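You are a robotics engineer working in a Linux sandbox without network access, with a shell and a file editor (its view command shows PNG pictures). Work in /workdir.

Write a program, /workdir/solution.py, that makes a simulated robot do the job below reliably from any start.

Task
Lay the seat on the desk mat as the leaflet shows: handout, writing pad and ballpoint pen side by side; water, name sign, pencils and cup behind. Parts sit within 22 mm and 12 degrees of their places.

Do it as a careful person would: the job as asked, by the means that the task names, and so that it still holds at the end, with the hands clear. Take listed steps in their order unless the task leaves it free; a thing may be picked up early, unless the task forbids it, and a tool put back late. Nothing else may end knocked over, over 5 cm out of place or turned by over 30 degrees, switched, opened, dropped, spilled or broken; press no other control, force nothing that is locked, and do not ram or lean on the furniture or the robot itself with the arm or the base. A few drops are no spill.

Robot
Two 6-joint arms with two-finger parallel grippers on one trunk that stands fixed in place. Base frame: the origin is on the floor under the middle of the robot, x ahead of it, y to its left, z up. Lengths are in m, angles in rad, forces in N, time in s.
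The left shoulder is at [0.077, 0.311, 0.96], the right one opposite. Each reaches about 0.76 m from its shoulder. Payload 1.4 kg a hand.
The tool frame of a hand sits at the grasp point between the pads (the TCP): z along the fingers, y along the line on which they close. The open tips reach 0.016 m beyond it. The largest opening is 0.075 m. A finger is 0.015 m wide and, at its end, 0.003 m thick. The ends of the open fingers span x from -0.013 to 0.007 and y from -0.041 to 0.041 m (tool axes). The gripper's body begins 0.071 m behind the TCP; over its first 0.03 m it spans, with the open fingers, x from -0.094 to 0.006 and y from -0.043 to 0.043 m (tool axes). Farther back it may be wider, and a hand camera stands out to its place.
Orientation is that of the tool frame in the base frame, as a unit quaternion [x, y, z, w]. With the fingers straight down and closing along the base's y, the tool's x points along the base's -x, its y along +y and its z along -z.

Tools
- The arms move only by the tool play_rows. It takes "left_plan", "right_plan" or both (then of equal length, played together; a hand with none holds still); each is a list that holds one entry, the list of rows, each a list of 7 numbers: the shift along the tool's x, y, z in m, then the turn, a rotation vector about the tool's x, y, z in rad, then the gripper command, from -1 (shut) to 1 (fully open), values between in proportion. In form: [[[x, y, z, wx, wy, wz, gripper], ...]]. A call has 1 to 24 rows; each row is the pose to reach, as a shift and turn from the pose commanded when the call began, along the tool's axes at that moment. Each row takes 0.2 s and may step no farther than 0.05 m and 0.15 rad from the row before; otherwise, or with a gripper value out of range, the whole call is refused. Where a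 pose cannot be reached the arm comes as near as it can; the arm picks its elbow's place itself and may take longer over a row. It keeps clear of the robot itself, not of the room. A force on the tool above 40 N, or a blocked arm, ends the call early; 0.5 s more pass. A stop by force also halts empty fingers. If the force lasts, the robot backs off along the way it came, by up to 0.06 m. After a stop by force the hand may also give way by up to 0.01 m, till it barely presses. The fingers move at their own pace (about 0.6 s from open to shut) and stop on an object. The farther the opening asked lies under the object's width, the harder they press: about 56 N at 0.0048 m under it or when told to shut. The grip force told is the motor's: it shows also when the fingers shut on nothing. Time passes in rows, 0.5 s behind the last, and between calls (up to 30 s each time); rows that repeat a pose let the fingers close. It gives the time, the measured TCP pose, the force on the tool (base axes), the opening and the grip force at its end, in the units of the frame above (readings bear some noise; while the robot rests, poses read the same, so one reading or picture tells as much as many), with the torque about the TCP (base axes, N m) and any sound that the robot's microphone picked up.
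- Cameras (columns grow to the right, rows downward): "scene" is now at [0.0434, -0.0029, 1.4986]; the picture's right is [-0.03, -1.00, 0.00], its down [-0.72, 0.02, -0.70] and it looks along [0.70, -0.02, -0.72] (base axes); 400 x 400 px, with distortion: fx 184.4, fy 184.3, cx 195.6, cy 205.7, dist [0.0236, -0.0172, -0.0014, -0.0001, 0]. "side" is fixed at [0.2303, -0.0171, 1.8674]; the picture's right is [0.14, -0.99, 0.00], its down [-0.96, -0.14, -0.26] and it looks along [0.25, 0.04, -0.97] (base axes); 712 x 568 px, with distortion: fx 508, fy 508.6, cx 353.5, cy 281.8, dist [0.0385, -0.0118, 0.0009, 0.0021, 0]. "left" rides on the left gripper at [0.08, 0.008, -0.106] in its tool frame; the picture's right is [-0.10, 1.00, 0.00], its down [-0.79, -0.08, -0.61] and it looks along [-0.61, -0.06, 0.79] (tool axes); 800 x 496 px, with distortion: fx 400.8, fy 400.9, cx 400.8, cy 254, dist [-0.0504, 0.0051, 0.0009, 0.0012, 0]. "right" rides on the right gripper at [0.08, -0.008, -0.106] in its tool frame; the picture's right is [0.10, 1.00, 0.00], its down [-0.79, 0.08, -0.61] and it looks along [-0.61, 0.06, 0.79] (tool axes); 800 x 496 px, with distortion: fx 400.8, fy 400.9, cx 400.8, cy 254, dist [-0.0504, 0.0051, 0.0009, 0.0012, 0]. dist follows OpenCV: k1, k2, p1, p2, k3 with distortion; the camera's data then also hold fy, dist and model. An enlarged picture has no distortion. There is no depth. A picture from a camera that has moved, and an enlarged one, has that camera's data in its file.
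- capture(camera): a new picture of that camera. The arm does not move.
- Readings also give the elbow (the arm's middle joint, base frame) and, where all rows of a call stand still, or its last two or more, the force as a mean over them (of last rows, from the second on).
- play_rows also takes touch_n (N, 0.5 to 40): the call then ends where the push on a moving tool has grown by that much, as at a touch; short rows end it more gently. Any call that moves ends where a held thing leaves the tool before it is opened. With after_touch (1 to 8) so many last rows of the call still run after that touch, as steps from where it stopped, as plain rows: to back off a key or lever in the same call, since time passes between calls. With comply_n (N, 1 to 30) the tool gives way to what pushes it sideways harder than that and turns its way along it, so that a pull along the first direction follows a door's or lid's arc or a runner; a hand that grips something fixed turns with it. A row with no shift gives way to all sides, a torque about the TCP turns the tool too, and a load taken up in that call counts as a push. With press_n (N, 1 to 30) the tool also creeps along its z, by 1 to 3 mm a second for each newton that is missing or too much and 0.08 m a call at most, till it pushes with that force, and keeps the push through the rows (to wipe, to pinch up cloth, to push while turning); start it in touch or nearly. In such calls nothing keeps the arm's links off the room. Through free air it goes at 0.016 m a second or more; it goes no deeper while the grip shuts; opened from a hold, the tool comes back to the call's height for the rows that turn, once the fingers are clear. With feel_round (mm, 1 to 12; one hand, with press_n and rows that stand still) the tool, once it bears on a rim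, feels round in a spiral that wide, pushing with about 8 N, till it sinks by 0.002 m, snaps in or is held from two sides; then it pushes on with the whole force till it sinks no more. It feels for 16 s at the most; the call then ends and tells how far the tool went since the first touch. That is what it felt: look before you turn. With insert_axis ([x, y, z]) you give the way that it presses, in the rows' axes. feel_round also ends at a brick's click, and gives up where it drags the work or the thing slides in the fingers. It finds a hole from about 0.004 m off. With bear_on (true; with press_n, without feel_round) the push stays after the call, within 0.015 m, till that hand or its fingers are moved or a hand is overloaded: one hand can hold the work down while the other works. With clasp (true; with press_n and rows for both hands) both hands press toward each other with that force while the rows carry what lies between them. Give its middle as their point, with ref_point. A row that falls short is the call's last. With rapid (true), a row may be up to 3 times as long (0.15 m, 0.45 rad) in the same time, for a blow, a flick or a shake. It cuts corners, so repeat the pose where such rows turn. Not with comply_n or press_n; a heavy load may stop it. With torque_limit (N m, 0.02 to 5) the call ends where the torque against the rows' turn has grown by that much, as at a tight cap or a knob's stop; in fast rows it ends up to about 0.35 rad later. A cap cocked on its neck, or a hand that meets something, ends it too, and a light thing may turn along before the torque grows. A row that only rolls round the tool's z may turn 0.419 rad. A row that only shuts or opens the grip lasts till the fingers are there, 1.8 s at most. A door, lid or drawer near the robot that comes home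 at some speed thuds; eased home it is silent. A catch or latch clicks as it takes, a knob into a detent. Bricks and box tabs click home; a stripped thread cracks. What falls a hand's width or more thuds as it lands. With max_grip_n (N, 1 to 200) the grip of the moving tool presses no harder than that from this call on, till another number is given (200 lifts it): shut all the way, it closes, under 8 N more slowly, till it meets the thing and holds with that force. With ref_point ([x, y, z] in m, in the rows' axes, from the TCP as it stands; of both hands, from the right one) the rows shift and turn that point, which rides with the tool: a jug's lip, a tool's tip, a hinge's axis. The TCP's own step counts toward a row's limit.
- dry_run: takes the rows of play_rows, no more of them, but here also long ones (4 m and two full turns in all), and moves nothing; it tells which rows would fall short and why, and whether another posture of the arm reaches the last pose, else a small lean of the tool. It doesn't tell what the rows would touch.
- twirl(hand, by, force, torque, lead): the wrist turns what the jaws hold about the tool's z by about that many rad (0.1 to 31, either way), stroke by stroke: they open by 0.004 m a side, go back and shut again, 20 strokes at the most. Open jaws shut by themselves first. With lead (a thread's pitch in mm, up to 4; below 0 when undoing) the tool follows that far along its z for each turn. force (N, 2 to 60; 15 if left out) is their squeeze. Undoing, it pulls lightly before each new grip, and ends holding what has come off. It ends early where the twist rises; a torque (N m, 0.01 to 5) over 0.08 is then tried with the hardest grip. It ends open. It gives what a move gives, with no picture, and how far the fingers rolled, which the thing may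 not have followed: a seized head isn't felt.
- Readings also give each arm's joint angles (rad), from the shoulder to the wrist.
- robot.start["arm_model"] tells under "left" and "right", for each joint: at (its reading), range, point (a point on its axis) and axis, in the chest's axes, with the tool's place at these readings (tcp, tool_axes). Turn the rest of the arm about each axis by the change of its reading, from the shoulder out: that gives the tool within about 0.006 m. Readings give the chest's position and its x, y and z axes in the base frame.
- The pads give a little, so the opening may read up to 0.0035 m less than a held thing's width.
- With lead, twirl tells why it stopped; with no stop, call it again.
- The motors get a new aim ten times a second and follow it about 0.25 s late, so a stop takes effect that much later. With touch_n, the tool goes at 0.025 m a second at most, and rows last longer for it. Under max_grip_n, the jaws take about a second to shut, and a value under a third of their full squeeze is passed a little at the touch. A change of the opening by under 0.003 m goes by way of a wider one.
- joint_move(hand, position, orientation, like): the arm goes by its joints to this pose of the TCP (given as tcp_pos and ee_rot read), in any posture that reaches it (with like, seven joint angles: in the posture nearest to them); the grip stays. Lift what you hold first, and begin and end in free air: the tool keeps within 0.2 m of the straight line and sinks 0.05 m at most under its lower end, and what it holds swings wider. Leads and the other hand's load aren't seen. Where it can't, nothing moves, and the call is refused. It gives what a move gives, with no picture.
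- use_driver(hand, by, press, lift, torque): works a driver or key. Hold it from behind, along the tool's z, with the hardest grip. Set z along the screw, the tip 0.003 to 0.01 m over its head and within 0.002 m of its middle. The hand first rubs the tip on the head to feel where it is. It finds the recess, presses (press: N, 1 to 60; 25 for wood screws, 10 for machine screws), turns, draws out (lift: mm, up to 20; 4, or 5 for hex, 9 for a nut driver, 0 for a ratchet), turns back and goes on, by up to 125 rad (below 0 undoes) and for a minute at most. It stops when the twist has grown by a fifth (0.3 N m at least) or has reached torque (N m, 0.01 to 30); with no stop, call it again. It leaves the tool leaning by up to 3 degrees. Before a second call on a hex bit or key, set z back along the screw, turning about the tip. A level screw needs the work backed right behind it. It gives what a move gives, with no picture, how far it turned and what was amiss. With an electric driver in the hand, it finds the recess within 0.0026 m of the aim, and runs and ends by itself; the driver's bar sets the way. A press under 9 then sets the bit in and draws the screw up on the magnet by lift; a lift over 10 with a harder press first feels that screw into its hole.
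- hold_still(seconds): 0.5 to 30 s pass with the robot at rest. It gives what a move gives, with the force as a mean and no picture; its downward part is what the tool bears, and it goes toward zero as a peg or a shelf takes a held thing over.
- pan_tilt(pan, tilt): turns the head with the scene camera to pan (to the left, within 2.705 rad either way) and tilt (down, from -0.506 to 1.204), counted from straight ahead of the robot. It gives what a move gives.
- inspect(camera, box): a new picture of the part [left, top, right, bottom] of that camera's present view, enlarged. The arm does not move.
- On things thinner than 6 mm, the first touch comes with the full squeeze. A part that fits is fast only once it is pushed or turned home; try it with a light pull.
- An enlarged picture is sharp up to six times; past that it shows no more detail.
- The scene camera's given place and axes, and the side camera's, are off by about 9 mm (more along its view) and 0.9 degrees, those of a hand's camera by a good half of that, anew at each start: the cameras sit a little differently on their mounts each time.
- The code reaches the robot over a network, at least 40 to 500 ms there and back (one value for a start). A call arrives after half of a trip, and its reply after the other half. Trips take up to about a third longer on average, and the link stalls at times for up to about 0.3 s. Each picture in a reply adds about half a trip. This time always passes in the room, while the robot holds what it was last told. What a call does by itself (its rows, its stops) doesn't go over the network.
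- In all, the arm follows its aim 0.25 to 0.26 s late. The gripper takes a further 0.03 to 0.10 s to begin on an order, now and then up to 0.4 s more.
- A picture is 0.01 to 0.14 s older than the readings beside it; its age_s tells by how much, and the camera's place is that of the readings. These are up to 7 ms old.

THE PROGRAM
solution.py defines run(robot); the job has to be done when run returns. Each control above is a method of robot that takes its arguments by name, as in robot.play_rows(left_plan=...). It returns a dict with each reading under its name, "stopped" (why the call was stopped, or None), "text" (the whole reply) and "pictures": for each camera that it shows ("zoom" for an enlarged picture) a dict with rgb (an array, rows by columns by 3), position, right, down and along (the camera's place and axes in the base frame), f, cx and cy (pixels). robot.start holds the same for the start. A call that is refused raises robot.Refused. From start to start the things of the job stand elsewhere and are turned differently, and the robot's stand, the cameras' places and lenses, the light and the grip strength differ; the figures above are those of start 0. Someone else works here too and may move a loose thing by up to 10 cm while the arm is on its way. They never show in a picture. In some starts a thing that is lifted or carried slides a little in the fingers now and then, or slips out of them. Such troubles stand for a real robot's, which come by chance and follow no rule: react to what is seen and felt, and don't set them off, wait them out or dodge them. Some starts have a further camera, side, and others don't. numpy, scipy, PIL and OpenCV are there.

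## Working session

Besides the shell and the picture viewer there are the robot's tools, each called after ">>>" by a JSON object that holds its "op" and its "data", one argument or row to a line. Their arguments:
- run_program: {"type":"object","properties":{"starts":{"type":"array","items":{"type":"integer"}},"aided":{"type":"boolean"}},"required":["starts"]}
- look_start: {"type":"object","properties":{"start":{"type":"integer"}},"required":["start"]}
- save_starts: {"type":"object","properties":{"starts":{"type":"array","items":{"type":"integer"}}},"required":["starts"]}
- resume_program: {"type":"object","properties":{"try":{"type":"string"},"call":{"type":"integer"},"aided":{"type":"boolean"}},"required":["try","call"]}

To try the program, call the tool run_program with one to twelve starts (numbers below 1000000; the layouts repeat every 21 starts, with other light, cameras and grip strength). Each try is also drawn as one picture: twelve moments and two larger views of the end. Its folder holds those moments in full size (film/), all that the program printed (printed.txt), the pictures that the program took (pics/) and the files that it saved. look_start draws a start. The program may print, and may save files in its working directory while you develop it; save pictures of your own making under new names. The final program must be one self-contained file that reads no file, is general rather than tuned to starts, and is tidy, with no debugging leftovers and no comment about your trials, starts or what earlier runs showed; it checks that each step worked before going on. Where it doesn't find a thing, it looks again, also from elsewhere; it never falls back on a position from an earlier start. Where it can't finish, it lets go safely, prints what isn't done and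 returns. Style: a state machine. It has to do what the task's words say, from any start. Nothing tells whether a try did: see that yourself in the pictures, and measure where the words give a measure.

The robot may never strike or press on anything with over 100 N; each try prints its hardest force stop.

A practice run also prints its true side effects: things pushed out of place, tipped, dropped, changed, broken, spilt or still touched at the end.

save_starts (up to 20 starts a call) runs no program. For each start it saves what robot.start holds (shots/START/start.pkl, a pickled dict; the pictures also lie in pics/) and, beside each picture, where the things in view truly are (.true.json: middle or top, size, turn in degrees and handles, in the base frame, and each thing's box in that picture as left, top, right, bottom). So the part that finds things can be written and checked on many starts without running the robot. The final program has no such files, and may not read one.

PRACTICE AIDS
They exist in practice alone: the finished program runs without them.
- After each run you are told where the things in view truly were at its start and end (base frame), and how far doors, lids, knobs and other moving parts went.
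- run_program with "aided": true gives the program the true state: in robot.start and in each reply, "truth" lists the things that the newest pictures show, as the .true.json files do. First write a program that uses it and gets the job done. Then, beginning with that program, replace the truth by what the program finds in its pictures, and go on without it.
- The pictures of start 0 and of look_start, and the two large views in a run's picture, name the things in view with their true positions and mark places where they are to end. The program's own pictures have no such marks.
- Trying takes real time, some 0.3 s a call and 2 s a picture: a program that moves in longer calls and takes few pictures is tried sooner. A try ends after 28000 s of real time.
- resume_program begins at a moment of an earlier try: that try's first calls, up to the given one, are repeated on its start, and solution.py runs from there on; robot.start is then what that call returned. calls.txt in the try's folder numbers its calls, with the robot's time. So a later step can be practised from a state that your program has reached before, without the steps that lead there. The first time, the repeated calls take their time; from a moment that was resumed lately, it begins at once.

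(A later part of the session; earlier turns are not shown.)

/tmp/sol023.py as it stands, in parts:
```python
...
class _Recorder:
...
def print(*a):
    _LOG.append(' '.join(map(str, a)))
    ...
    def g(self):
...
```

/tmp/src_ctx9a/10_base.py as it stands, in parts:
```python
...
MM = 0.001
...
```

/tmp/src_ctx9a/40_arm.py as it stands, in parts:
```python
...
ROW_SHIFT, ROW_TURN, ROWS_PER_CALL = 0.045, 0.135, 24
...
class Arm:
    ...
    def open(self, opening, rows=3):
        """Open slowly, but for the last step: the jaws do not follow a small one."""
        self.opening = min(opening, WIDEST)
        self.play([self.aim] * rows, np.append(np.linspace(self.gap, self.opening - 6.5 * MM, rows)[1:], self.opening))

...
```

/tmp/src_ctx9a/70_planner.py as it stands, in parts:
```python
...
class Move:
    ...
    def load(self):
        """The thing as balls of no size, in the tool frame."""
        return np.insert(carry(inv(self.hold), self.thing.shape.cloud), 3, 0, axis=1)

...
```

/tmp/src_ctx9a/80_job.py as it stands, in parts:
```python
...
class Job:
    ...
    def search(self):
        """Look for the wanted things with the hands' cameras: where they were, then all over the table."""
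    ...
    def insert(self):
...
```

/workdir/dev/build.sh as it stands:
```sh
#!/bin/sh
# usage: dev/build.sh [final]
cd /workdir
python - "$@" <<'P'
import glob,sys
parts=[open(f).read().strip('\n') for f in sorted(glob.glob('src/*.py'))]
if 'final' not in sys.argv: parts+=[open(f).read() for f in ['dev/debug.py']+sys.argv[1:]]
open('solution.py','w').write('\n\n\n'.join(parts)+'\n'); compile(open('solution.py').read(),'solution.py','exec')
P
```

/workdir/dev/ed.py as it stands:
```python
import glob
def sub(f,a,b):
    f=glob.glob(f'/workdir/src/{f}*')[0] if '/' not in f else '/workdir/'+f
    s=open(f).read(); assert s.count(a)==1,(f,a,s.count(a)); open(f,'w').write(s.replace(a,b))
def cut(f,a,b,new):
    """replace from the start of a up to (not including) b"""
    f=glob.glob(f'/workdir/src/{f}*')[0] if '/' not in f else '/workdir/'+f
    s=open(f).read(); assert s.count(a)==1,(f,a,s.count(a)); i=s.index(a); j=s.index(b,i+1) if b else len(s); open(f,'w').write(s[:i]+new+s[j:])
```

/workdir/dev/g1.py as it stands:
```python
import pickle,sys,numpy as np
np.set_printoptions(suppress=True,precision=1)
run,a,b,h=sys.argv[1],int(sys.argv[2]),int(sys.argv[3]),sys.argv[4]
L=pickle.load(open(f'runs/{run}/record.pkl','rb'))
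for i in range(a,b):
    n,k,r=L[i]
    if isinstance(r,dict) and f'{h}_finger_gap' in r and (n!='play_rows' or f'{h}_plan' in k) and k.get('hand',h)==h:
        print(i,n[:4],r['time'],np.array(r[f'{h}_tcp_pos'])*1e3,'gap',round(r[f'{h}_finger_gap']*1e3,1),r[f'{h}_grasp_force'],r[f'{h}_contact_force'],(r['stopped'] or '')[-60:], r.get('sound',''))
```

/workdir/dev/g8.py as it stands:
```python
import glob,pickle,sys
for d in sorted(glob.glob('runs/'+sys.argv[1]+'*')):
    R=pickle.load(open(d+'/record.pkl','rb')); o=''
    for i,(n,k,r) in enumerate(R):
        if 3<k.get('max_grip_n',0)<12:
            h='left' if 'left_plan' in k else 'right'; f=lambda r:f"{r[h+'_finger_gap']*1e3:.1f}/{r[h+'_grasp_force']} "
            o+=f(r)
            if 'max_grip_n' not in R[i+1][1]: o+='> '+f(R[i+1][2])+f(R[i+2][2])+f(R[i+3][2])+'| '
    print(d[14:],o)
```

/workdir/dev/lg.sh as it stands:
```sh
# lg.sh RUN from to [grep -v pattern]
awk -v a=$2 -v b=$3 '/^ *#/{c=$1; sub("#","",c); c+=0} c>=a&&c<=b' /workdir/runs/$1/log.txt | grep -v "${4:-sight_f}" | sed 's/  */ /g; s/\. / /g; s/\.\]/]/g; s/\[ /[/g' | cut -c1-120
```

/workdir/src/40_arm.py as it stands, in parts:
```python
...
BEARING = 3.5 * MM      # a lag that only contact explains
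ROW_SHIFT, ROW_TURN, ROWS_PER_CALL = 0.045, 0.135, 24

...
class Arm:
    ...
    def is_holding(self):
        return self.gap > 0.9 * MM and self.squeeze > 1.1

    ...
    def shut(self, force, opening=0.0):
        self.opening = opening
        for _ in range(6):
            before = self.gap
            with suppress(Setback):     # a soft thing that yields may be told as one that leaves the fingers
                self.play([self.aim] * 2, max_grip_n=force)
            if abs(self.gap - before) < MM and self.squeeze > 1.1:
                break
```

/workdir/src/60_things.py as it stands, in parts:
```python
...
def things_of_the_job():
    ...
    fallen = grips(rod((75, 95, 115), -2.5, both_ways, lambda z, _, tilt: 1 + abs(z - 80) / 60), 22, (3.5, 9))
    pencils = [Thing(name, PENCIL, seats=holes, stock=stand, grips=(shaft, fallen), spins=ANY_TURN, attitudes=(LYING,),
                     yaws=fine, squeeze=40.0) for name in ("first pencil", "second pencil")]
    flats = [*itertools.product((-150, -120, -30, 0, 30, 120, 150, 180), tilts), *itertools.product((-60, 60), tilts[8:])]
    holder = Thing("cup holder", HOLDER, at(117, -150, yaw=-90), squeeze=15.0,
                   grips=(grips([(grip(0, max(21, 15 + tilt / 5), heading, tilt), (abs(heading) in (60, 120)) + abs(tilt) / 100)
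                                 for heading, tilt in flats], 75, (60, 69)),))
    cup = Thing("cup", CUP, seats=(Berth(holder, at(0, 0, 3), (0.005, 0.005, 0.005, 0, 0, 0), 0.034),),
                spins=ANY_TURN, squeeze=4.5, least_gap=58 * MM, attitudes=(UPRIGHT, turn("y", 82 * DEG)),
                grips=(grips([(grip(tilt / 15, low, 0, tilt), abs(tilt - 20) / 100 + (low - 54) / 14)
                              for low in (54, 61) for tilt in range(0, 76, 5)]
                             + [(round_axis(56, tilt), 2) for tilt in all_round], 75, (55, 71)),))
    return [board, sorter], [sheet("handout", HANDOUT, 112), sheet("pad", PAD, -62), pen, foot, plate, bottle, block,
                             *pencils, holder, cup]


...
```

```bash
cd /workdir && for r in 014 015 016 018 019 020; do python dev/g8.py $r | cut -c1-230; done
```

```text
42 
44 
45 61.6/1.6 61.6/2.2 > 61.6/2.9 61.6/2.4 61.6/2.2 | 
51 61.1/3.7 60.7/2.2 > 60.9/2.3 60.9/2.6 60.9/2.5 | 
52 62.1/2.9 61.9/2.0 > 61.9/2.4 57.6/4.7 57.6/4.5 | 
56 61.9/2.8 61.9/2.5 > 61.9/2.6 61.9/2.5 61.9/2.3 | 
63 62.7/2.7 58.6/5.5 58.3/5.3 > 58.2/5.0 58.2/4.3 58.2/4.1 | 
64 61.5/2.7 61.5/2.5 > 61.5/2.4 61.5/2.7 61.5/2.5 | 61.7/2.8 61.7/2.4 > 61.7/2.2 61.7/2.4 61.7/2.5 | 
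65 
66 62.6/2.6 58.6/5.0 58.6/5.0 > 58.6/4.9 58.8/4.9 58.8/4.6 | 
68 
69 62.2/2.7 58.9/3.7 58.9/3.6 > 58.9/3.8 58.9/3.8 58.9/3.3 | 60.4/3.4 60.3/2.4 > 60.5/2.4 60.5/2.4 60.5/2.5 | 61.6/3.1 61.5/3.1 > 61.5/2.5 61.5/2.6 61.6/2.3 | 62.5/7.5 61.4/3.1 61.4/2.8 > 61.4/2.3 57.5/18.2 58.9/0.0 | 62.4/1.7 58.
71 
73 61.4/3.2 61.3/2.1 > 61.3/2.1 61.3/2.2 61.3/2.1 | 61.7/2.5 58.5/3.9 58.5/4.3 > 58.5/3.8 58.5/4.1 58.5/3.5 | 
100 60.8/2.8 60.7/2.9 > 60.7/2.8 57.8/4.7 57.8/4.3 | 
101 61.2/2.7 61.3/2.2 > 61.3/2.6 61.3/2.3 61.3/2.7 | 
102 62.8/2.2 58.4/4.5 58.4/4.6 > 58.4/4.7 58.3/3.7 58.3/4.3 | 
103 63.0/2.8 58.6/4.9 58.6/5.1 > 58.6/4.6 58.6/4.7 58.6/5.0 | 61.7/2.7 62.0/3.3 > 62.0/2.7 62.0/2.6 62.0/2.5 | 
86 62.0/2.6 58.4/6.0 58.3/5.0 > 58.4/4.7 58.4/4.8 58.4/4.7 | 
88 62.1/3.1 62.1/2.8 > 62.1/2.4 62.1/2.8 62.1/2.1 | 
91 64.4/6.5 62.2/2.7 62.2/2.7 > 62.2/2.6 62.2/2.3 62.2/2.1 | 
95 62.2/2.2 58.6/3.9 58.6/4.3 > 58.6/3.9 58.6/4.1 58.6/4.0 | 
96 62.7/1.4 59.0/3.8 59.0/3.5 > 59.0/3.6 59.0/3.4 59.0/3.3 | 
97 62.8/3.4 62.2/1.8 > 62.2/2.3 62.2/2.9 62.2/2.4 | 
98 61.7/3.0 58.7/4.8 58.7/4.4 > 58.7/4.9 58.7/5.3 58.7/4.8 | 65.0/13.9 61.7/2.8 61.7/2.5 > 61.7/3.0 61.7/2.3 61.7/1.9 | 61.7/3.5 57.2/4.3 57.3/4.8 > 57.3/4.4 57.3/5.4 57.3/5.1 | 62.8/3.0 59.4/3.3 59.4/3.9 > 59.4/4.0 59.4/2.7 59.4/
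99 62.4/10.4 60.5/3.0 60.5/3.7 > 60.5/3.8 60.5/3.0 60.5/3.3 | 
121 62.5/8.9 60.4/2.5 60.4/2.6 > 60.4/2.5 60.4/2.6 60.4/2.7 | 
122 62.0/1.6 58.6/4.1 58.6/3.8 > 58.6/4.2 58.6/4.0 58.6/3.8 | 
123 62.7/2.4 59.5/3.5 59.5/3.5 > 59.5/3.4 59.5/3.8 59.5/3.5 | 
124 62.5/1.7 59.4/3.9 59.4/4.0 > 59.4/4.3 59.4/4.6 59.4/3.0 | 62.1/11.5 60.3/3.0 60.3/2.8 > 60.3/3.5 60.3/3.1 60.3/3.3 | 
126 62.2/2.4 62.2/2.7 > 62.2/2.1 62.2/2.1 62.2/2.3 | 
127 60.4/4.0 60.3/3.2 > 60.3/2.5 60.3/2.7 60.3/2.9 | 62.4/1.6 57.6/3.7 57.6/4.0 > 57.6/4.3 57.6/4.5 57.6/4.2 | 
128 62.4/2.7 58.3/4.5 58.3/4.5 > 58.3/4.7 58.3/4.4 58.3/4.9 | 
129 62.8/3.1 59.1/4.3 59.1/3.8 > 59.1/4.2 59.1/4.0 59.1/3.7 | 
130 63.1/2.6 59.4/3.9 59.5/4.5 > 59.5/3.7 59.4/4.1 59.4/3.7 | 
131 62.7/1.8 59.1/4.0 59.1/3.4 > 59.1/3.3 59.1/3.4 59.1/3.3 | 
132 61.4/2.1 57.3/4.5 57.3/4.7 > 57.3/4.5 58.1/4.9 58.1/4.1 | 62.4/2.2 59.2/4.3 59.2/4.3 > 59.2/4.2 59.2/4.8 59.2/4.8 | 
133 62.9/2.6 59.1/3.5 59.1/3.8 > 59.1/3.4 59.1/3.6 59.1/4.1 | 
124 62.7/2.7 59.1/3.6 59.1/3.3 > 59.1/4.1 59.1/3.8 59.2/3.9 | 62.7/2.1 59.1/4.1 59.1/4.0 > 59.1/4.3 59.1/4.2 59.2/4.6 | 
132 62.4/4.8 61.7/2.7 > 61.7/2.7 61.7/2.4 61.7/2.3 | 
134 62.5/1.9 58.6/3.5 58.6/3.5 > 58.6/4.1 58.6/3.8 58.6/3.9 | 
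135 61.2/3.9 60.8/2.7 > 60.8/2.8 60.8/2.5 60.8/2.6 | 
136 64.9/13.6 61.9/2.5 61.9/3.3 > 61.9/2.7 61.9/2.7 61.9/2.2 | 
137 61.2/2.6 61.7/2.3 > 61.7/2.6 61.7/2.8 61.7/2.2 | 
138 62.8/8.5 61.8/2.7 > 61.8/2.6 61.8/2.8 61.8/3.0 | 
139 62.8/3.0 58.7/4.6 58.7/4.6 > 58.7/4.6 61.0/2.6 61.0/3.0 | 
140 62.6/2.3 58.4/4.9 58.4/4.3 > 58.4/5.2 58.4/5.0 58.4/4.5 | 
141 62.5/2.3 59.0/4.8 59.0/4.3 > 59.0/5.1 58.6/3.6 58.6/3.9 | 
142 62.7/2.8 59.0/4.0 59.0/4.3 > 59.0/4.4 59.0/4.3 59.0/4.0 | 
143 62.1/2.0 58.8/3.8 58.9/3.9 > 58.9/4.1 58.9/3.7 58.9/3.6 | 
144 63.0/2.8 58.9/4.1 58.9/3.8 > 58.9/4.3 58.9/3.9 58.9/3.8 | 
145 63.1/2.7 59.7/3.9 59.7/4.3 > 59.7/3.6 59.7/4.2 59.7/4.0 | 63.6/1.8 60.1/3.6 60.1/3.8 > 60.1/3.3 60.1/3.8 60.1/3.8 | 
147 63.0/7.4 61.7/2.9 61.7/2.2 > 61.7/2.5 61.7/1.8 61.7/2.6 | 
148 63.6/1.6 60.1/3.2 60.1/2.5 > 60.1/3.0 60.1/2.7 60.1/2.6 | 
149 62.0/3.1 61.9/2.5 > 62.0/2.1 62.0/2.6 62.0/2.8 | 
150 63.2/11.1 61.6/2.5 61.6/2.4 > 61.6/2.2 56.7/6.4 57.0/0.1 | 
151 62.9/2.0 59.3/4.3 59.3/3.8 > 59.3/4.5 59.3/3.9 59.3/4.0 | 
152 63.2/1.4 59.5/3.2 59.5/3.7 > 59.4/3.4 59.4/3.6 59.4/3.4 | 62.3/3.1 62.3/2.4 > 62.3/2.4 62.3/2.1 62.3/2.3 | 58.0/6.2 57.7/4.4 > 57.7/3.9 57.7/4.7 57.7/4.2 | 
153 62.6/2.0 59.1/3.4 59.1/4.0 > 59.1/3.3 59.1/3.6 59.1/3.4 | 63.1/10.0 61.7/2.6 61.7/3.0 > 61.7/2.3 61.7/2.5 61.7/2.5 | 
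154 62.5/2.8 58.2/4.8 58.2/4.6 > 58.2/4.4 58.2/4.6 58.2/4.5 | 
155 62.5/2.0 58.2/4.5 58.2/4.4 > 58.2/4.5 58.2/4.2 58.2/4.1 | 
156 62.7/9.8 60.0/2.4 60.0/3.2 > 60.0/2.6 60.0/2.9 60.0/2.2 | 
```

```bash
cd /workdir && ls runs/026_start187; ls runs/026_start187/film; grep -l -i "broken" runs/*/*.txt 2>/dev/null | head; python dev/g1.py 026_start187 203 209 left;  python dev/g1.py 026_start187 503 509 right; sh dev/lg.sh 026_start187 203 222 | cut -c1-160;  sh dev/lg.sh 026_start187 503 540 | cut -c1-160; cat dev/raw.py; grep -n -E "capture|inspect" runs/026_start187/calls.txt | awk -F: '$1>203 && $1<225 || $1>502 && $1<525' | cut -c1-120
```

```text
calls.txt
film
film.png
log.txt
pics
printed.txt
record.pkl
solution.py
00_0s.png
01_36s.png
02_76s.png
03_106s.png
04_137s.png
05_206s.png
06_260s.png
07_365s.png
08_455s.png
09_571s.png
10_781s.png
11_830s.png
203 play 319.1 [354.3 301.5 876.2] gap 74.6 0.0 [-3.6, 0.7, 0.2]  
204 hold 320.3 [354.4 301.4 876.2] gap 74.6 0.0 [-2.1, 0.1, 0.4]  
206 play 322.7 [360.4 300.4 845.3] gap 74.6 0.0 [0.6, 0.3, 1.0]  
207 play 324.3 [363.5 299.4 827.7] gap 74.6 0.1 [-0.6, 0.8, 1.5]  
208 play 326.5 [363.4 299.3 827.2] gap 60.9 3.1 [-0.4, -0.1, 0.5]  
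503 play 777.8 [441.3 111.1 873.5] gap 75.0 0.1 [-4.8, -5.8, 1.1]  
504 hold 778.9 [441.4 111.5 873.5] gap 75.0 0.1 [-2.9, -4.2, 0.1]  
506 play 781.3 [449.  122.1 846.6] gap 75.0 0.0 [-0.2, 0.7, 0.9]  
507 play 783.0 [453.5 126.9 829.6] gap 75.0 0.0 [-5.6, -7.2, 1.1]  
508 play 784.7 [454.6 127.6 829.8] gap 60.3 9.7 [-6.5, -6.2, 0.3]  
 #203 fit_freely PAD 75/93/100 0 0 1 0 0 0
 #203 fit_freely PAD 86/94/100 -1 0 0 0 1 0
 #203 fit_freely PAD 86/94/100 0 0 0 0 0 0
 #203 fit_freely PAD 86/94/100 0 0 0 0 0 0
#203 t310 choose off [2 4 -0] False
#203 t310 pick cup left h0t20>h-30t20 ASIDE [-91 326 5]>[-0 150 7]
 #206 sight CUP 78/74/100 0 0 0 0 0 0
 #206 sight CUP 99/75/100 1 3 -6 0 0 0
#212 t331 carry gap 58.0
 #215 fit_held CUP 63/63/91 -2 0 0 0 1 0
#215 t335 set_down 
 #503 fit_freely PAD 86/93/100 0 0 1 0 0 0
 #503 fit_freely PAD 86/93/100 0 0 0 0 0 0
 #503 fit_freely PAD 86/93/100 0 0 0 0 0 0
 #503 fit_freely PAD 86/93/100 0 0 0 0 0 0
 #503 fit_freely PAD 73/93/100 0 0 1 0 0 0
 #503 fit_freely PAD 86/92/100 -2 0 1 0 0 0
 #503 fit_freely PAD 86/92/100 0 0 0 0 0 0
 #503 fit_freely PAD 86/92/100 0 0 0 0 0 0
 #503 fit_freely PAD 47/76/91 0 0 -24 5 -3 0
 #503 fit_freely PAD 47/78/100 0 6 0 -5 0 -1
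 #503 fit_freely PAD 47/78/100 0 0 1 0 0 0
 #503 fit_freely PAD 41/76/87 0 -8 0 -1 0 0
 #503 fit_freely PAD 59/79/100 0 0 -6 0 -1 0
 #503 fit_freely PAD 50/79/100 2 0 2 0 0 0
 #503 fit_freely PAD 59/80/100 -1 0 -1 0 1 0
 #503 fit_freely PAD 59/80/100 0 0 2 0 0 0
 #503 fit_freely PAD 34/55/74 1 2 44 -9 0 0
 #503 fit_freely PAD 27/55/76 -2 -5 0 3 0 4
 #503 fit_freely PAD 32/47/84 0 2 44 -3 7 0
 #503 fit_freely PAD 45/46/84 -8 1 3 1 1 -1
 #503 fit_freely PAD 80/64/29 1 0 2 -1 -1 0
 #503 fit_freely PAD 81/60/29 1 0 -1 0 0 0
 #503 fit_freely PAD 80/63/28 1 0 -1 0 0 0
 #503 fit_freely PAD 80/65/28 0 0 0 0 0 0
 #503 fit_freely PAD 33/49/56 0 1 4 3 2 0
 #503 fit_freely PAD 34/49/55 1 0 0 1 0 1
 #503 fit_freely PAD 38/49/57 -1 0 4 2 1 -1
 #503 fit_freely PAD 37/50/57 -1 1 1 0 0 -1
 #503 fit_freely PAD 43/88/100 0 0 8 2 1 0
 #503 fit_freely PAD 41/88/100 1 -4 0 2 1 0
 #503 fit_freely PAD 45/88/100 0 -1 17 5 1 0
 #503 fit_freely PAD 46/89/100 1 -7 2 3 1 0
 #503 fit_freely PAD 40/67/65 0 0 -4 1 0 0
 #503 fit_freely PAD 41/67/65 0 0 0 0 0 0
 #503 fit_freely PAD 38/66/61 0 -1 -4 0 0 0
 #503 fit_freely PAD 39/66/60 1 1 1 1 1 -1
 #503 fit_freely PAD 60/69/80 0 0 3 4 0 0
 #503 fit_freely PAD 61/68/80 0 0 0 0 0 0
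 #503 fit_freely PAD 58/71/91 1 0 9 5 2 0
 #503 fit_freely PAD 59/71/91 0 0 0 0 0 0
 #503 fit_freely PAD 44/71/97 0 1 -6 3 0 -1
 #503 fit_freely PAD 39/68/100 1 -3 1 6 1 2
 #503 fit_freely PAD 49/65/100 0 -1 5 11 1 0
 #503 fit_freely PAD 48/66/100 0 -2 0 4 0 0
 #503 fit_freely PAD 43/58/80 2 -1 5 2 3 0
 #503 fit_freely PAD 45/58/77 2 -2 -2 2 1 0
 #503 fit_freely PAD 47/58/76 0 0 -1 0 0 0
 #503 fit_freely PAD 46/58/76 0 0 1 1 0 0
 #503 fit_freely PAD 41/73/100 0 0 -2 1 0 0
 #503 fit_freely PAD 43/67/100 0 -6 4 1 0 0
 #503 fit_freely PAD 36/65/100 -1 0 -2 2 0 -2
 #503 fit_freely PAD 41/75/100 1 9 0 4 0 2
#503 t761 choose off [1 1 -0] False
#503 t761 pick cup right h45t35>h61t35 PLACE [1 151 7]>[118 -149 6]
 #506 sight CUP 82/78/96 2 0 0 0 0 0
 #506 sight CUP 95/77/95 1 1 -3 0 0 0
#512 t788 carry gap 58.0
#513 t793 insert 
 #523 sight HOLDER 96/70/27 -1 1 0 0 0 0
 #523 sight HOLDER 87/72/27 -1 1 -3 0 0 0
 #523 sight HOLDER 79/58/82 0 0 0 0 0 0
 #523 sight HOLDER 91/58/82 -2 2 -10 0 0 0
 #523 sight HOLDER 97/69/39 -1 3 0 0 0 0
 #523 sight HOLDER 97/71/41 -2 2 2 0 0 0
 #523 sight HOLDER 84/71/84 -3 1 0 0 0 0
 #523 sight HOLDER 86/71/85 -4 2 0 0 0 0
 #523 fit_held CUP 71/73/91 1 -1 0 0 0 0
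 lag enter -1.8 0.0 -0.2
 lag enter 0.5 0.4 1.7
 lag enter 0.1 -0.2 0.9
 #540 fit_freely PAD 86/94/100 0 0 2 0 0 0
 #540 fit_freely PAD 86/94/100 0 0 0 0 0 0
 #540 fit_freely PAD 86/94/100 0 0 0 0 0 0
 #540 fit_freely PAD 86/94/100 0 0 0 0 0 0
#540 t828 choose off [5 -3 -4] True
The seat is laid.
"""raw pictures by call number: raw.py run n1 n2 ..."""
import sys,glob,os,cv2,numpy as np
d='/workdir/runs/'+sys.argv[1]
fs=[f for f in sorted(glob.glob(d+'/pics/*.png'),key=lambda f:int(os.path.basename(f).split('_')[0])) if not os.path.basename(f).startswith('000')]
calls=[int(l.split()[0]) for l in open(d+'/calls.txt') if l.split()[-1] in('capture','inspect')]
W=int(os.environ.get('W',500)); H=W*5//8; ims=[]
for n in map(int,sys.argv[2:]):
    k=max(i for i,c in enumerate(calls) if c<=n); im=cv2.imread(fs[k]); s=min(W/im.shape[1],H/im.shape[0]); im=cv2.resize(im,None,fx=s,fy=s,interpolation=cv2.INTER_AREA)[:H,:W]
    o=np.zeros((H,W,3),'u1'); o[:im.shape[0],:im.shape[1]]=((im/255)**.75*255).astype('u1'); cv2.putText(o,f'{calls[k]} {os.path.basename(fs[k])}',(3,14),0,.5,(255,0,255),1); ims.append(o)
n=min(1500//W,len(ims)); ims+=[ims[0]*0]*(-len(ims)%n); cv2.imwrite('/workdir/pics/a.png',np.vstack([np.hstack(ims[i:i+n]) for i in range(0,len(ims),n)]))
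205:205 320.4 s capture
214:214 334.7 s capture
220:220 345.9 s inspect
221:221 346.1 s inspect
222:222 346.3 s inspect
223:223 346.4 s inspect
224:224 346.6 s inspect
505:505 779.0 s capture
515:515 795.3 s capture
516:516 795.5 s inspect
519:519 802.1 s inspect
522:522 807.1 s inspect
```

```bash
cd /workdir && W=750 python dev/raw.py 026_start187 205 214 515 519
```

```text
(no output)
```

View /workdir/pics/a.png

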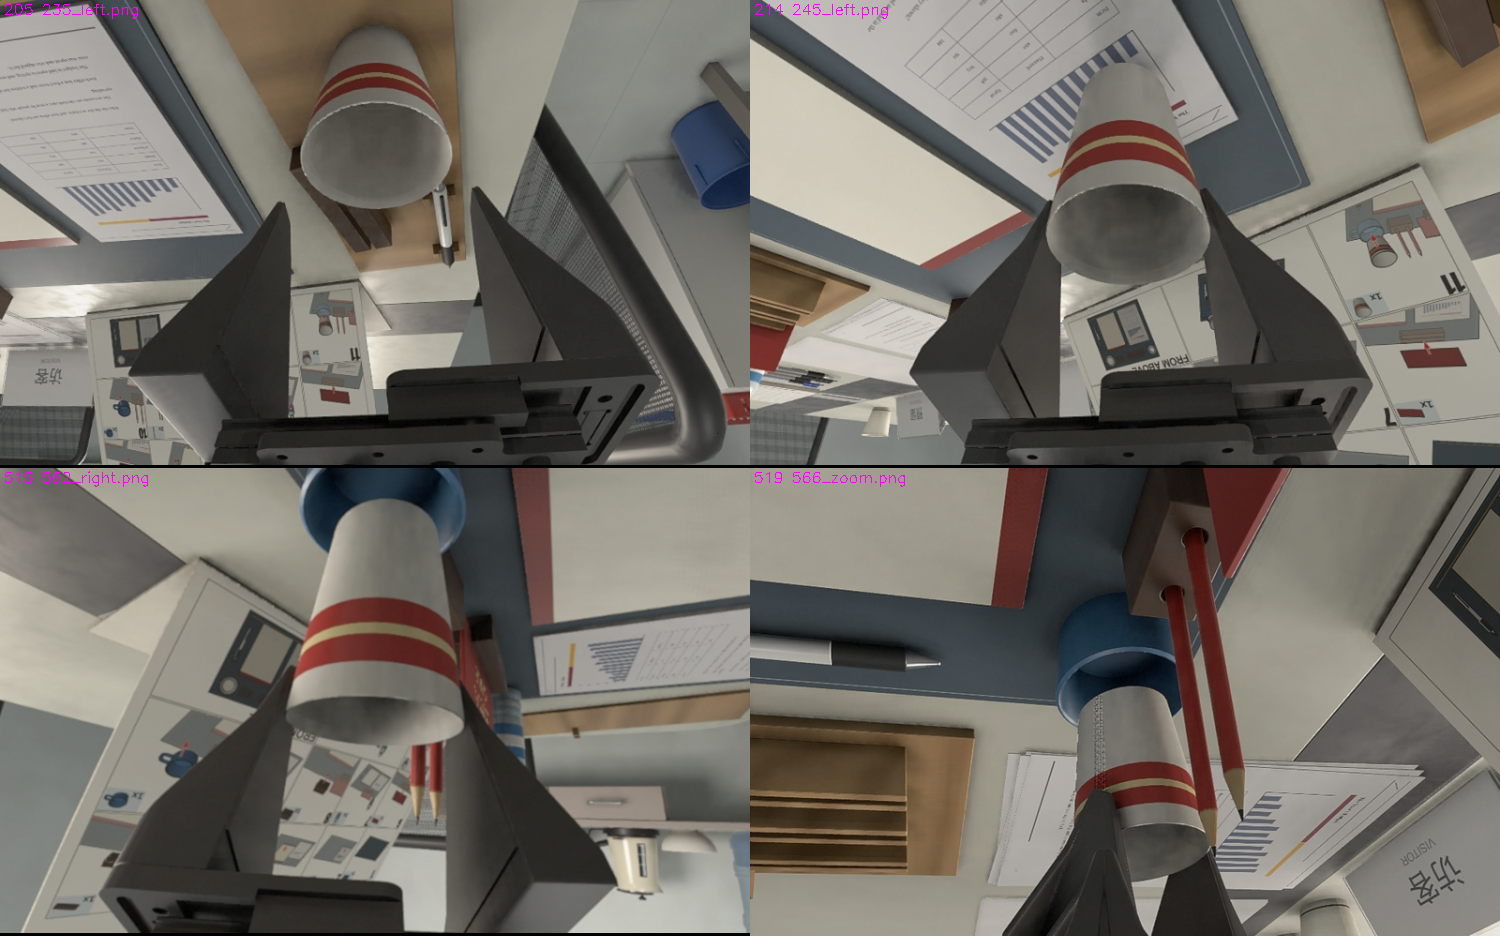

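```bash
cd /workdir && cat > solution.py <<'E'
def run(robot):
    r = robot.hold_still(seconds=0.5)
    print(r["left_finger_gap"], r["left_grasp_force"])
E
```

```text
(no output)
```

>>> {"op": "resume_program", "data": {
  "try": "026_start187",
  "call": 219
}}

```text
start 187: the program ran to its end; ended at 347 s after 1 calls; force stops 0; side effects: seat cup broken; picture: runs/027_start187/film.png
truly, at the start (base frame, m): handout booklet middle [0.398, -0.285, 0.832], turned 96.0 degrees; blank writing pad middle [0.398, -0.33, 0.832], turned 99.0 degrees; ballpoint pen middle [0.522, 0.351, 0.77], turned 98.0 degrees; sign foot middle [0.371, 0.086, 0.764], turned -19.0 degrees; name plate middle [0.398, -0.375, 0.798], turned 0.0 degrees; sealed water bottle middle [0.47, -0.517, 0.817], turned -163.0 degrees; pencil block middle [0.613, -0.214, 0.77], turned 156.0 degrees; pencil middle [0.306, -0.435, 0.831], turned -90.0 degrees; pencil middle [0.342, -0.435, 0.831], turned -90.0 degrees; cup holder middle [0.514, 0.18, 0.771], turned 97.0 degrees; guest cup middle [0.364, 0.301, 0.793], turned -17.0 degrees; paper sorter middle [0.398, -0.365, 0.771], turned -90.0 degrees; desk mat middle [0.455, -0.025, 0.751], turned -90.0 degrees; serving board middle [0.449, 0.299, 0.758], turned -82.0 degrees
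truly, at the end (base frame, m): handout booklet middle [0.417, 0.088, 0.755], turned -90.0 degrees; blank writing pad middle [0.417, -0.083, 0.756], turned -90.0 degrees; ballpoint pen middle [0.522, 0.351, 0.77], turned 98.0 degrees; sign foot middle [0.474, 0.27, 0.766], turned 15.0 degrees; name plate middle [0.398, -0.375, 0.798], turned 0.0 degrees; sealed water bottle middle [0.47, -0.517, 0.817], turned -163.0 degrees; pencil block middle [0.613, -0.214, 0.77], turned 156.0 degrees; pencil middle [0.306, -0.435, 0.831], turned -90.0 degrees; pencil middle [0.342, -0.435, 0.831], turned -90.0 degrees; cup holder middle [0.366, -0.593, 0.768], turned 13.0 degrees; guest cup middle [0.454, 0.125, 0.795], turned -47.0 degrees; paper sorter middle [0.398, -0.365, 0.771], turned -90.0 degrees
truly, parts that move: head chair seat turns from 0 (shut) to 90 (open) degrees: 0 at the start, 0 to 0 on the way, 0 at the end
0.0749 0.0
```

>>> {"op": "resume_program", "data": {
  "try": "026_start187",
  "call": 208
}}

```text
start 187: the program ran to its end; ended at 328 s after 1 calls; force stops 0; side effects: seat cup broken; seat cup is still touched; picture: runs/028_start187/film.png
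truly, at the start (base frame, m): handout booklet middle [0.398, -0.285, 0.832], turned 96.0 degrees; blank writing pad middle [0.398, -0.33, 0.832], turned 99.0 degrees; ballpoint pen middle [0.522, 0.351, 0.77], turned 98.0 degrees; sign foot middle [0.371, 0.086, 0.764], turned -19.0 degrees; name plate middle [0.398, -0.375, 0.798], turned 0.0 degrees; sealed water bottle middle [0.47, -0.517, 0.817], turned -163.0 degrees; pencil block middle [0.613, -0.214, 0.77], turned 156.0 degrees; pencil middle [0.306, -0.435, 0.831], turned -90.0 degrees; pencil middle [0.342, -0.435, 0.831], turned -90.0 degrees; cup holder middle [0.514, 0.18, 0.771], turned 97.0 degrees; guest cup middle [0.364, 0.301, 0.793], turned -17.0 degrees; paper sorter middle [0.398, -0.365, 0.771], turned -90.0 degrees; desk mat middle [0.455, -0.025, 0.751], turned -90.0 degrees; serving board middle [0.449, 0.299, 0.758], turned -82.0 degrees
truly, at the end (base frame, m): handout booklet middle [0.417, 0.088, 0.755], turned -90.0 degrees; blank writing pad middle [0.417, -0.083, 0.756], turned -90.0 degrees; ballpoint pen middle [0.522, 0.351, 0.77], turned 98.0 degrees; sign foot middle [0.474, 0.27, 0.766], turned 15.0 degrees; name plate middle [0.398, -0.375, 0.798], turned 0.0 degrees; sealed water bottle middle [0.47, -0.517, 0.817], turned -163.0 degrees; pencil block middle [0.613, -0.214, 0.77], turned 156.0 degrees; pencil middle [0.306, -0.435, 0.831], turned -90.0 degrees; pencil middle [0.342, -0.435, 0.831], turned -90.0 degrees; cup holder middle [0.366, -0.593, 0.768], turned 13.0 degrees; guest cup middle [0.364, 0.3, 0.793], turned -17.0 degrees; serving board middle [0.449, 0.299, 0.758], turned -82.0 degrees; desk mat middle [0.455, -0.025, 0.751], turned -90.0 degrees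; paper sorter middle [0.398, -0.365, 0.771], turned -90.0 degrees
truly, parts that move: head chair seat turns from 0 (shut) to 90 (open) degrees: 0 at the start, 0 to 0 on the way, 0 at the end
0.0572 0.4
```

```bash
cd /workdir && sed -n 206,211p runs/026_start187/calls.txt | cut -c1-150; ls -d runs/022* runs/024*; for d in runs/022* runs/024*; do echo $d; head -c 1800 $d/printed.txt; done; ls dev
```

```text
206 322.7 s play_rows
207 324.3 s play_rows
208 326.5 s play_rows
209 327.9 s play_rows
210 329.0 s play_rows
211 330.6 s play_rows
runs/022_start145
runs/024_start145
runs/022_start145
(69,) 69.1 0.1 ; (66,) 65.9 1.1 stopped in row 1 (left hand): the held thing left the tool; ; (63,) 62.6 1.9 stopped in row 1 (left hand): the held thing left the tool; ; (60,) 60.3 2.9 ; (57,) 57.5 5.9 ; (57,) 57.9 5.5 ; (75,) 75.0 0.0 ; (70, 66.5, 63, 59.5, 56, 56) 56.1 2.9 stopped in row 6 (left hand): the held thing left the tool; ; (56,) 56.2 2.4 ; (75,) 74.9 0.0 ; (68, 64, 60, 56, 56) 56.5 2.1 stopped in row 5 (left hand): the held thing left the tool; ; (53, 53) 55.6 13.7 stopped in row 2 (left hand): the held thing left the tool; ; (75,) 74.6 0.0 ; runs/024_start145
66:66.2/1.2! 59:59.2/4.8! 59:59.2/3.9 59:59.2/3.9 59:59.2/4.0! 75:74.9/0.1 
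59:59.9/3.1 59:59.9/3.7 59:59.9/3.8 59:59.9/3.5 75:74.8/0.0 
65.5:65.2/1.4! 59:59.3/2.4! 59:59.3/2.0 59:59.3/1.5 59:59.5/2.1 75:75.1/0.0 
59:58.8/2.0! 59:58.8/1.8 59:58.8/1.9 59:58.8/2.3 59:58.8/2.0 75:75.2/0.0 
59:59.3/3.9 59:58.9/2.7! 59:58.9/2.7 59:58.9/2.5 59:58.9/2.1 59:58.9/2.8 75:74.7/0.1 
66:65.7/0.0 59:59.1/2.0 59:59.1/2.0 59:59.1/1.9 59:59.1/2.4 75:75.1/0.1 
build.sh
c1.py
c2.py
cal.pkl
cat.py
cfg.py
ch.py
dbg.py
debug.py
e1.py
e2.py
ed.py
f1.py
f2.py
g1.py
g2.py
g3.py
g4.py
g5.py
g6.py
g7.py
g8.py
h1.py
h3.py
h4.py
k0.py
lg.sh
lib.py
m1.py
n1.py
p1.py
p2.py
p3.py
p4.py
pall.sh
pr.pkl
pstat.py
q1.py
q2.py
q3.py
q4.py
r1.py
r2.py
r3.py
r9.py
raw.py
rp.py
rpa.sh
s1.py
s2.py
s3.py
s4.py
sb.sh
sg1010.pkl
sg112.pkl
sg4.pkl
slip.py
t1.py
t2.py
t3.py
t4.py
t5.py
t6.py
t7.py
t8.py
tl.py
v1.py
v2.py
v3.py
v4.py
w1.py
x1.py
x2.py
```

```bash
cd /workdir && cat > solution.py <<'E'
G, F = 59.0, 4.5
def run(robot):
    for k in range(5):
        r = robot.play_rows(left_plan=[[[0]*6+[2*G/75-1]]*2], max_grip_n=F)
        print(r["time"], r["left_finger_gap"], r["left_grasp_force"], bool(r["stopped"]))
        if k == 0:
            r = robot.hold_still(seconds=0.5)
            print(r["time"], r["left_finger_gap"], r["left_grasp_force"])
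E
```

```text
(no output)
```

>>> {"op": "resume_program", "data": {
  "try": "026_start187",
  "call": 207
}}

```text
start 187: the program ran to its end; ended at 332 s after 6 calls; force stops 0; side effects: seat cup is still touched; picture: runs/029_start187/film.png
truly, at the start (base frame, m): handout booklet middle [0.398, -0.285, 0.832], turned 96.0 degrees; blank writing pad middle [0.398, -0.33, 0.832], turned 99.0 degrees; ballpoint pen middle [0.522, 0.351, 0.77], turned 98.0 degrees; sign foot middle [0.371, 0.086, 0.764], turned -19.0 degrees; name plate middle [0.398, -0.375, 0.798], turned 0.0 degrees; sealed water bottle middle [0.47, -0.517, 0.817], turned -163.0 degrees; pencil block middle [0.613, -0.214, 0.77], turned 156.0 degrees; pencil middle [0.306, -0.435, 0.831], turned -90.0 degrees; pencil middle [0.342, -0.435, 0.831], turned -90.0 degrees; cup holder middle [0.514, 0.18, 0.771], turned 97.0 degrees; guest cup middle [0.364, 0.301, 0.793], turned -17.0 degrees; paper sorter middle [0.398, -0.365, 0.771], turned -90.0 degrees; desk mat middle [0.455, -0.025, 0.751], turned -90.0 degrees; serving board middle [0.449, 0.299, 0.758], turned -82.0 degrees
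truly, at the end (base frame, m): handout booklet middle [0.417, 0.088, 0.755], turned -90.0 degrees; blank writing pad middle [0.417, -0.083, 0.756], turned -90.0 degrees; ballpoint pen middle [0.522, 0.351, 0.77], turned 98.0 degrees; sign foot middle [0.474, 0.27, 0.766], turned 15.0 degrees; name plate middle [0.398, -0.375, 0.798], turned 0.0 degrees; sealed water bottle middle [0.47, -0.517, 0.817], turned -163.0 degrees; pencil block middle [0.613, -0.214, 0.77], turned 156.0 degrees; pencil middle [0.306, -0.435, 0.831], turned -90.0 degrees; pencil middle [0.342, -0.435, 0.831], turned -90.0 degrees; cup holder middle [0.366, -0.593, 0.768], turned 13.0 degrees; guest cup middle [0.364, 0.3, 0.793], turned -17.0 degrees; serving board middle [0.449, 0.299, 0.758], turned -82.0 degrees; desk mat middle [0.455, -0.025, 0.751], turned -90.0 degrees; paper sorter middle [0.398, -0.365, 0.771], turned -90.0 degrees
truly, parts that move: head chair seat turns from 0 (shut) to 90 (open) degrees: 0 at the start, 0 to 0 on the way, 0 at the end
326.5 0.0606 3.0 False
327.6 0.0594 4.0
328.7 0.0594 3.3 False
329.7 0.0594 3.3 False
330.7 0.0594 3.0 False
331.8 0.0594 3.6 False
```

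```bash
cd /workdir && python - <<'E'
import sys; sys.path.insert(0,'dev')
from ed import *
sub('60','least_gap=58 * MM','least_gap=59.5 * MM')
sub('40','return self.gap > 0.9 * MM and self.squeeze > 1.1','return self.gap > 0.9 * MM and self.squeeze > PINCHING')
sub('40','abs(self.gap - before) < MM and self.squeeze > 1.1','abs(self.gap - before) < MM and self.squeeze > PINCHING')
sub('40','ROW_SHIFT, ROW_TURN,','PINCHING = 0.7          # a grip force that free jaws do not read\nROW_SHIFT, ROW_TURN,')
E
sh dev/build.sh
cat > dev/g9.py <<'E'
"""where the tool was, row by row, in calls in which a sheet left the fingers"""
import glob,pickle,sys,re,numpy as np
from scipy.spatial.transform import Rotation as Ro
np.set_printoptions(suppress=True,precision=0)
for d in sorted(sum((glob.glob('runs/'+p+'*') for p in sys.argv[1:]),[])):
    R=pickle.load(open(d+'/record.pkl','rb')); last=None
    for i,(n,k,r) in enumerate(R):
        if not isinstance(r,dict) or 'right_tcp_pos' not in r: continue
        if k.get('max_grip_n')==35 and 'right_plan' in k: g=r; gi=i
        if 'left the tool' in (r['stopped'] or '') and 'right_plan' in k and 3e-3<last['right_finger_gap']<6.2e-3 and i-gi<5:
            rows=np.array(k['right_plan'][0]); Q=Ro.from_quat(last['right_ee_rot']); row=int(re.search(r'row (\d+)',r['stopped'])[1])
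            P=(np.array(last['right_tcp_pos'])+Q.apply(rows[:,:3])-g['right_tcp_pos'])*1e3; lean=np.degrees(np.arcsin((Q*Ro.from_rotvec(rows[:,3:6])).apply([0,1,0])[:,2]))
            print(d[5:],i,'call',i-gi,'gap',last['right_finger_gap'],'row',row,'of',len(rows),*[f'{P[j]}l{abs(lean[j]):.0f}' for j in range(max(0,row-5),row,2)])
        last=r
E
python dev/g9.py 014 015 016 018 019 020 023 026
```

```text
014_start44 163 call 1 gap 0.0037 row 8 of 8 [-0. -0. 30.]l1 [-1. -0. 50.]l1 [-1. -0. 60.]l1
014_start52 135 call 2 gap 0.0037 row 17 of 17 [ 52. 281. -19.]l53 [ 33. 305. -44.]l62 [ 21. 314. -56.]l67
015_start71 165 call 2 gap 0.0036 row 15 of 19 [116. 202.  51.]l45 [115. 244.  45.]l54 [ 83. 283.  11.]l60
019_start136 129 call 1 gap 0.0036 row 8 of 8 [-0. -0. 30.]l3 [-1. -1. 50.]l3 [-1. -1. 60.]l3
019_start137 129 call 2 gap 0.0034 row 13 of 18 [ 18. 148.  36.]l39 [ 17. 178.  36.]l48 [ 30. 227.   6.]l54
026_start183 187 call 2 gap 0.0036 row 8 of 20 [10. 42. 50.]l16 [28. 76. 35.]l26 [ 42. 109.  25.]l36
026_start183 341 call 2 gap 0.0057 row 14 of 15 [ 19. 171. -11.]l46 [ 26. 196. -33.]l56 [ 25. 214. -49.]l64
026_start185 130 call 1 gap 0.0039 row 8 of 8 [-0. -0. 30.]l0 [-0. -1. 50.]l0 [-0. -1. 60.]l0
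```

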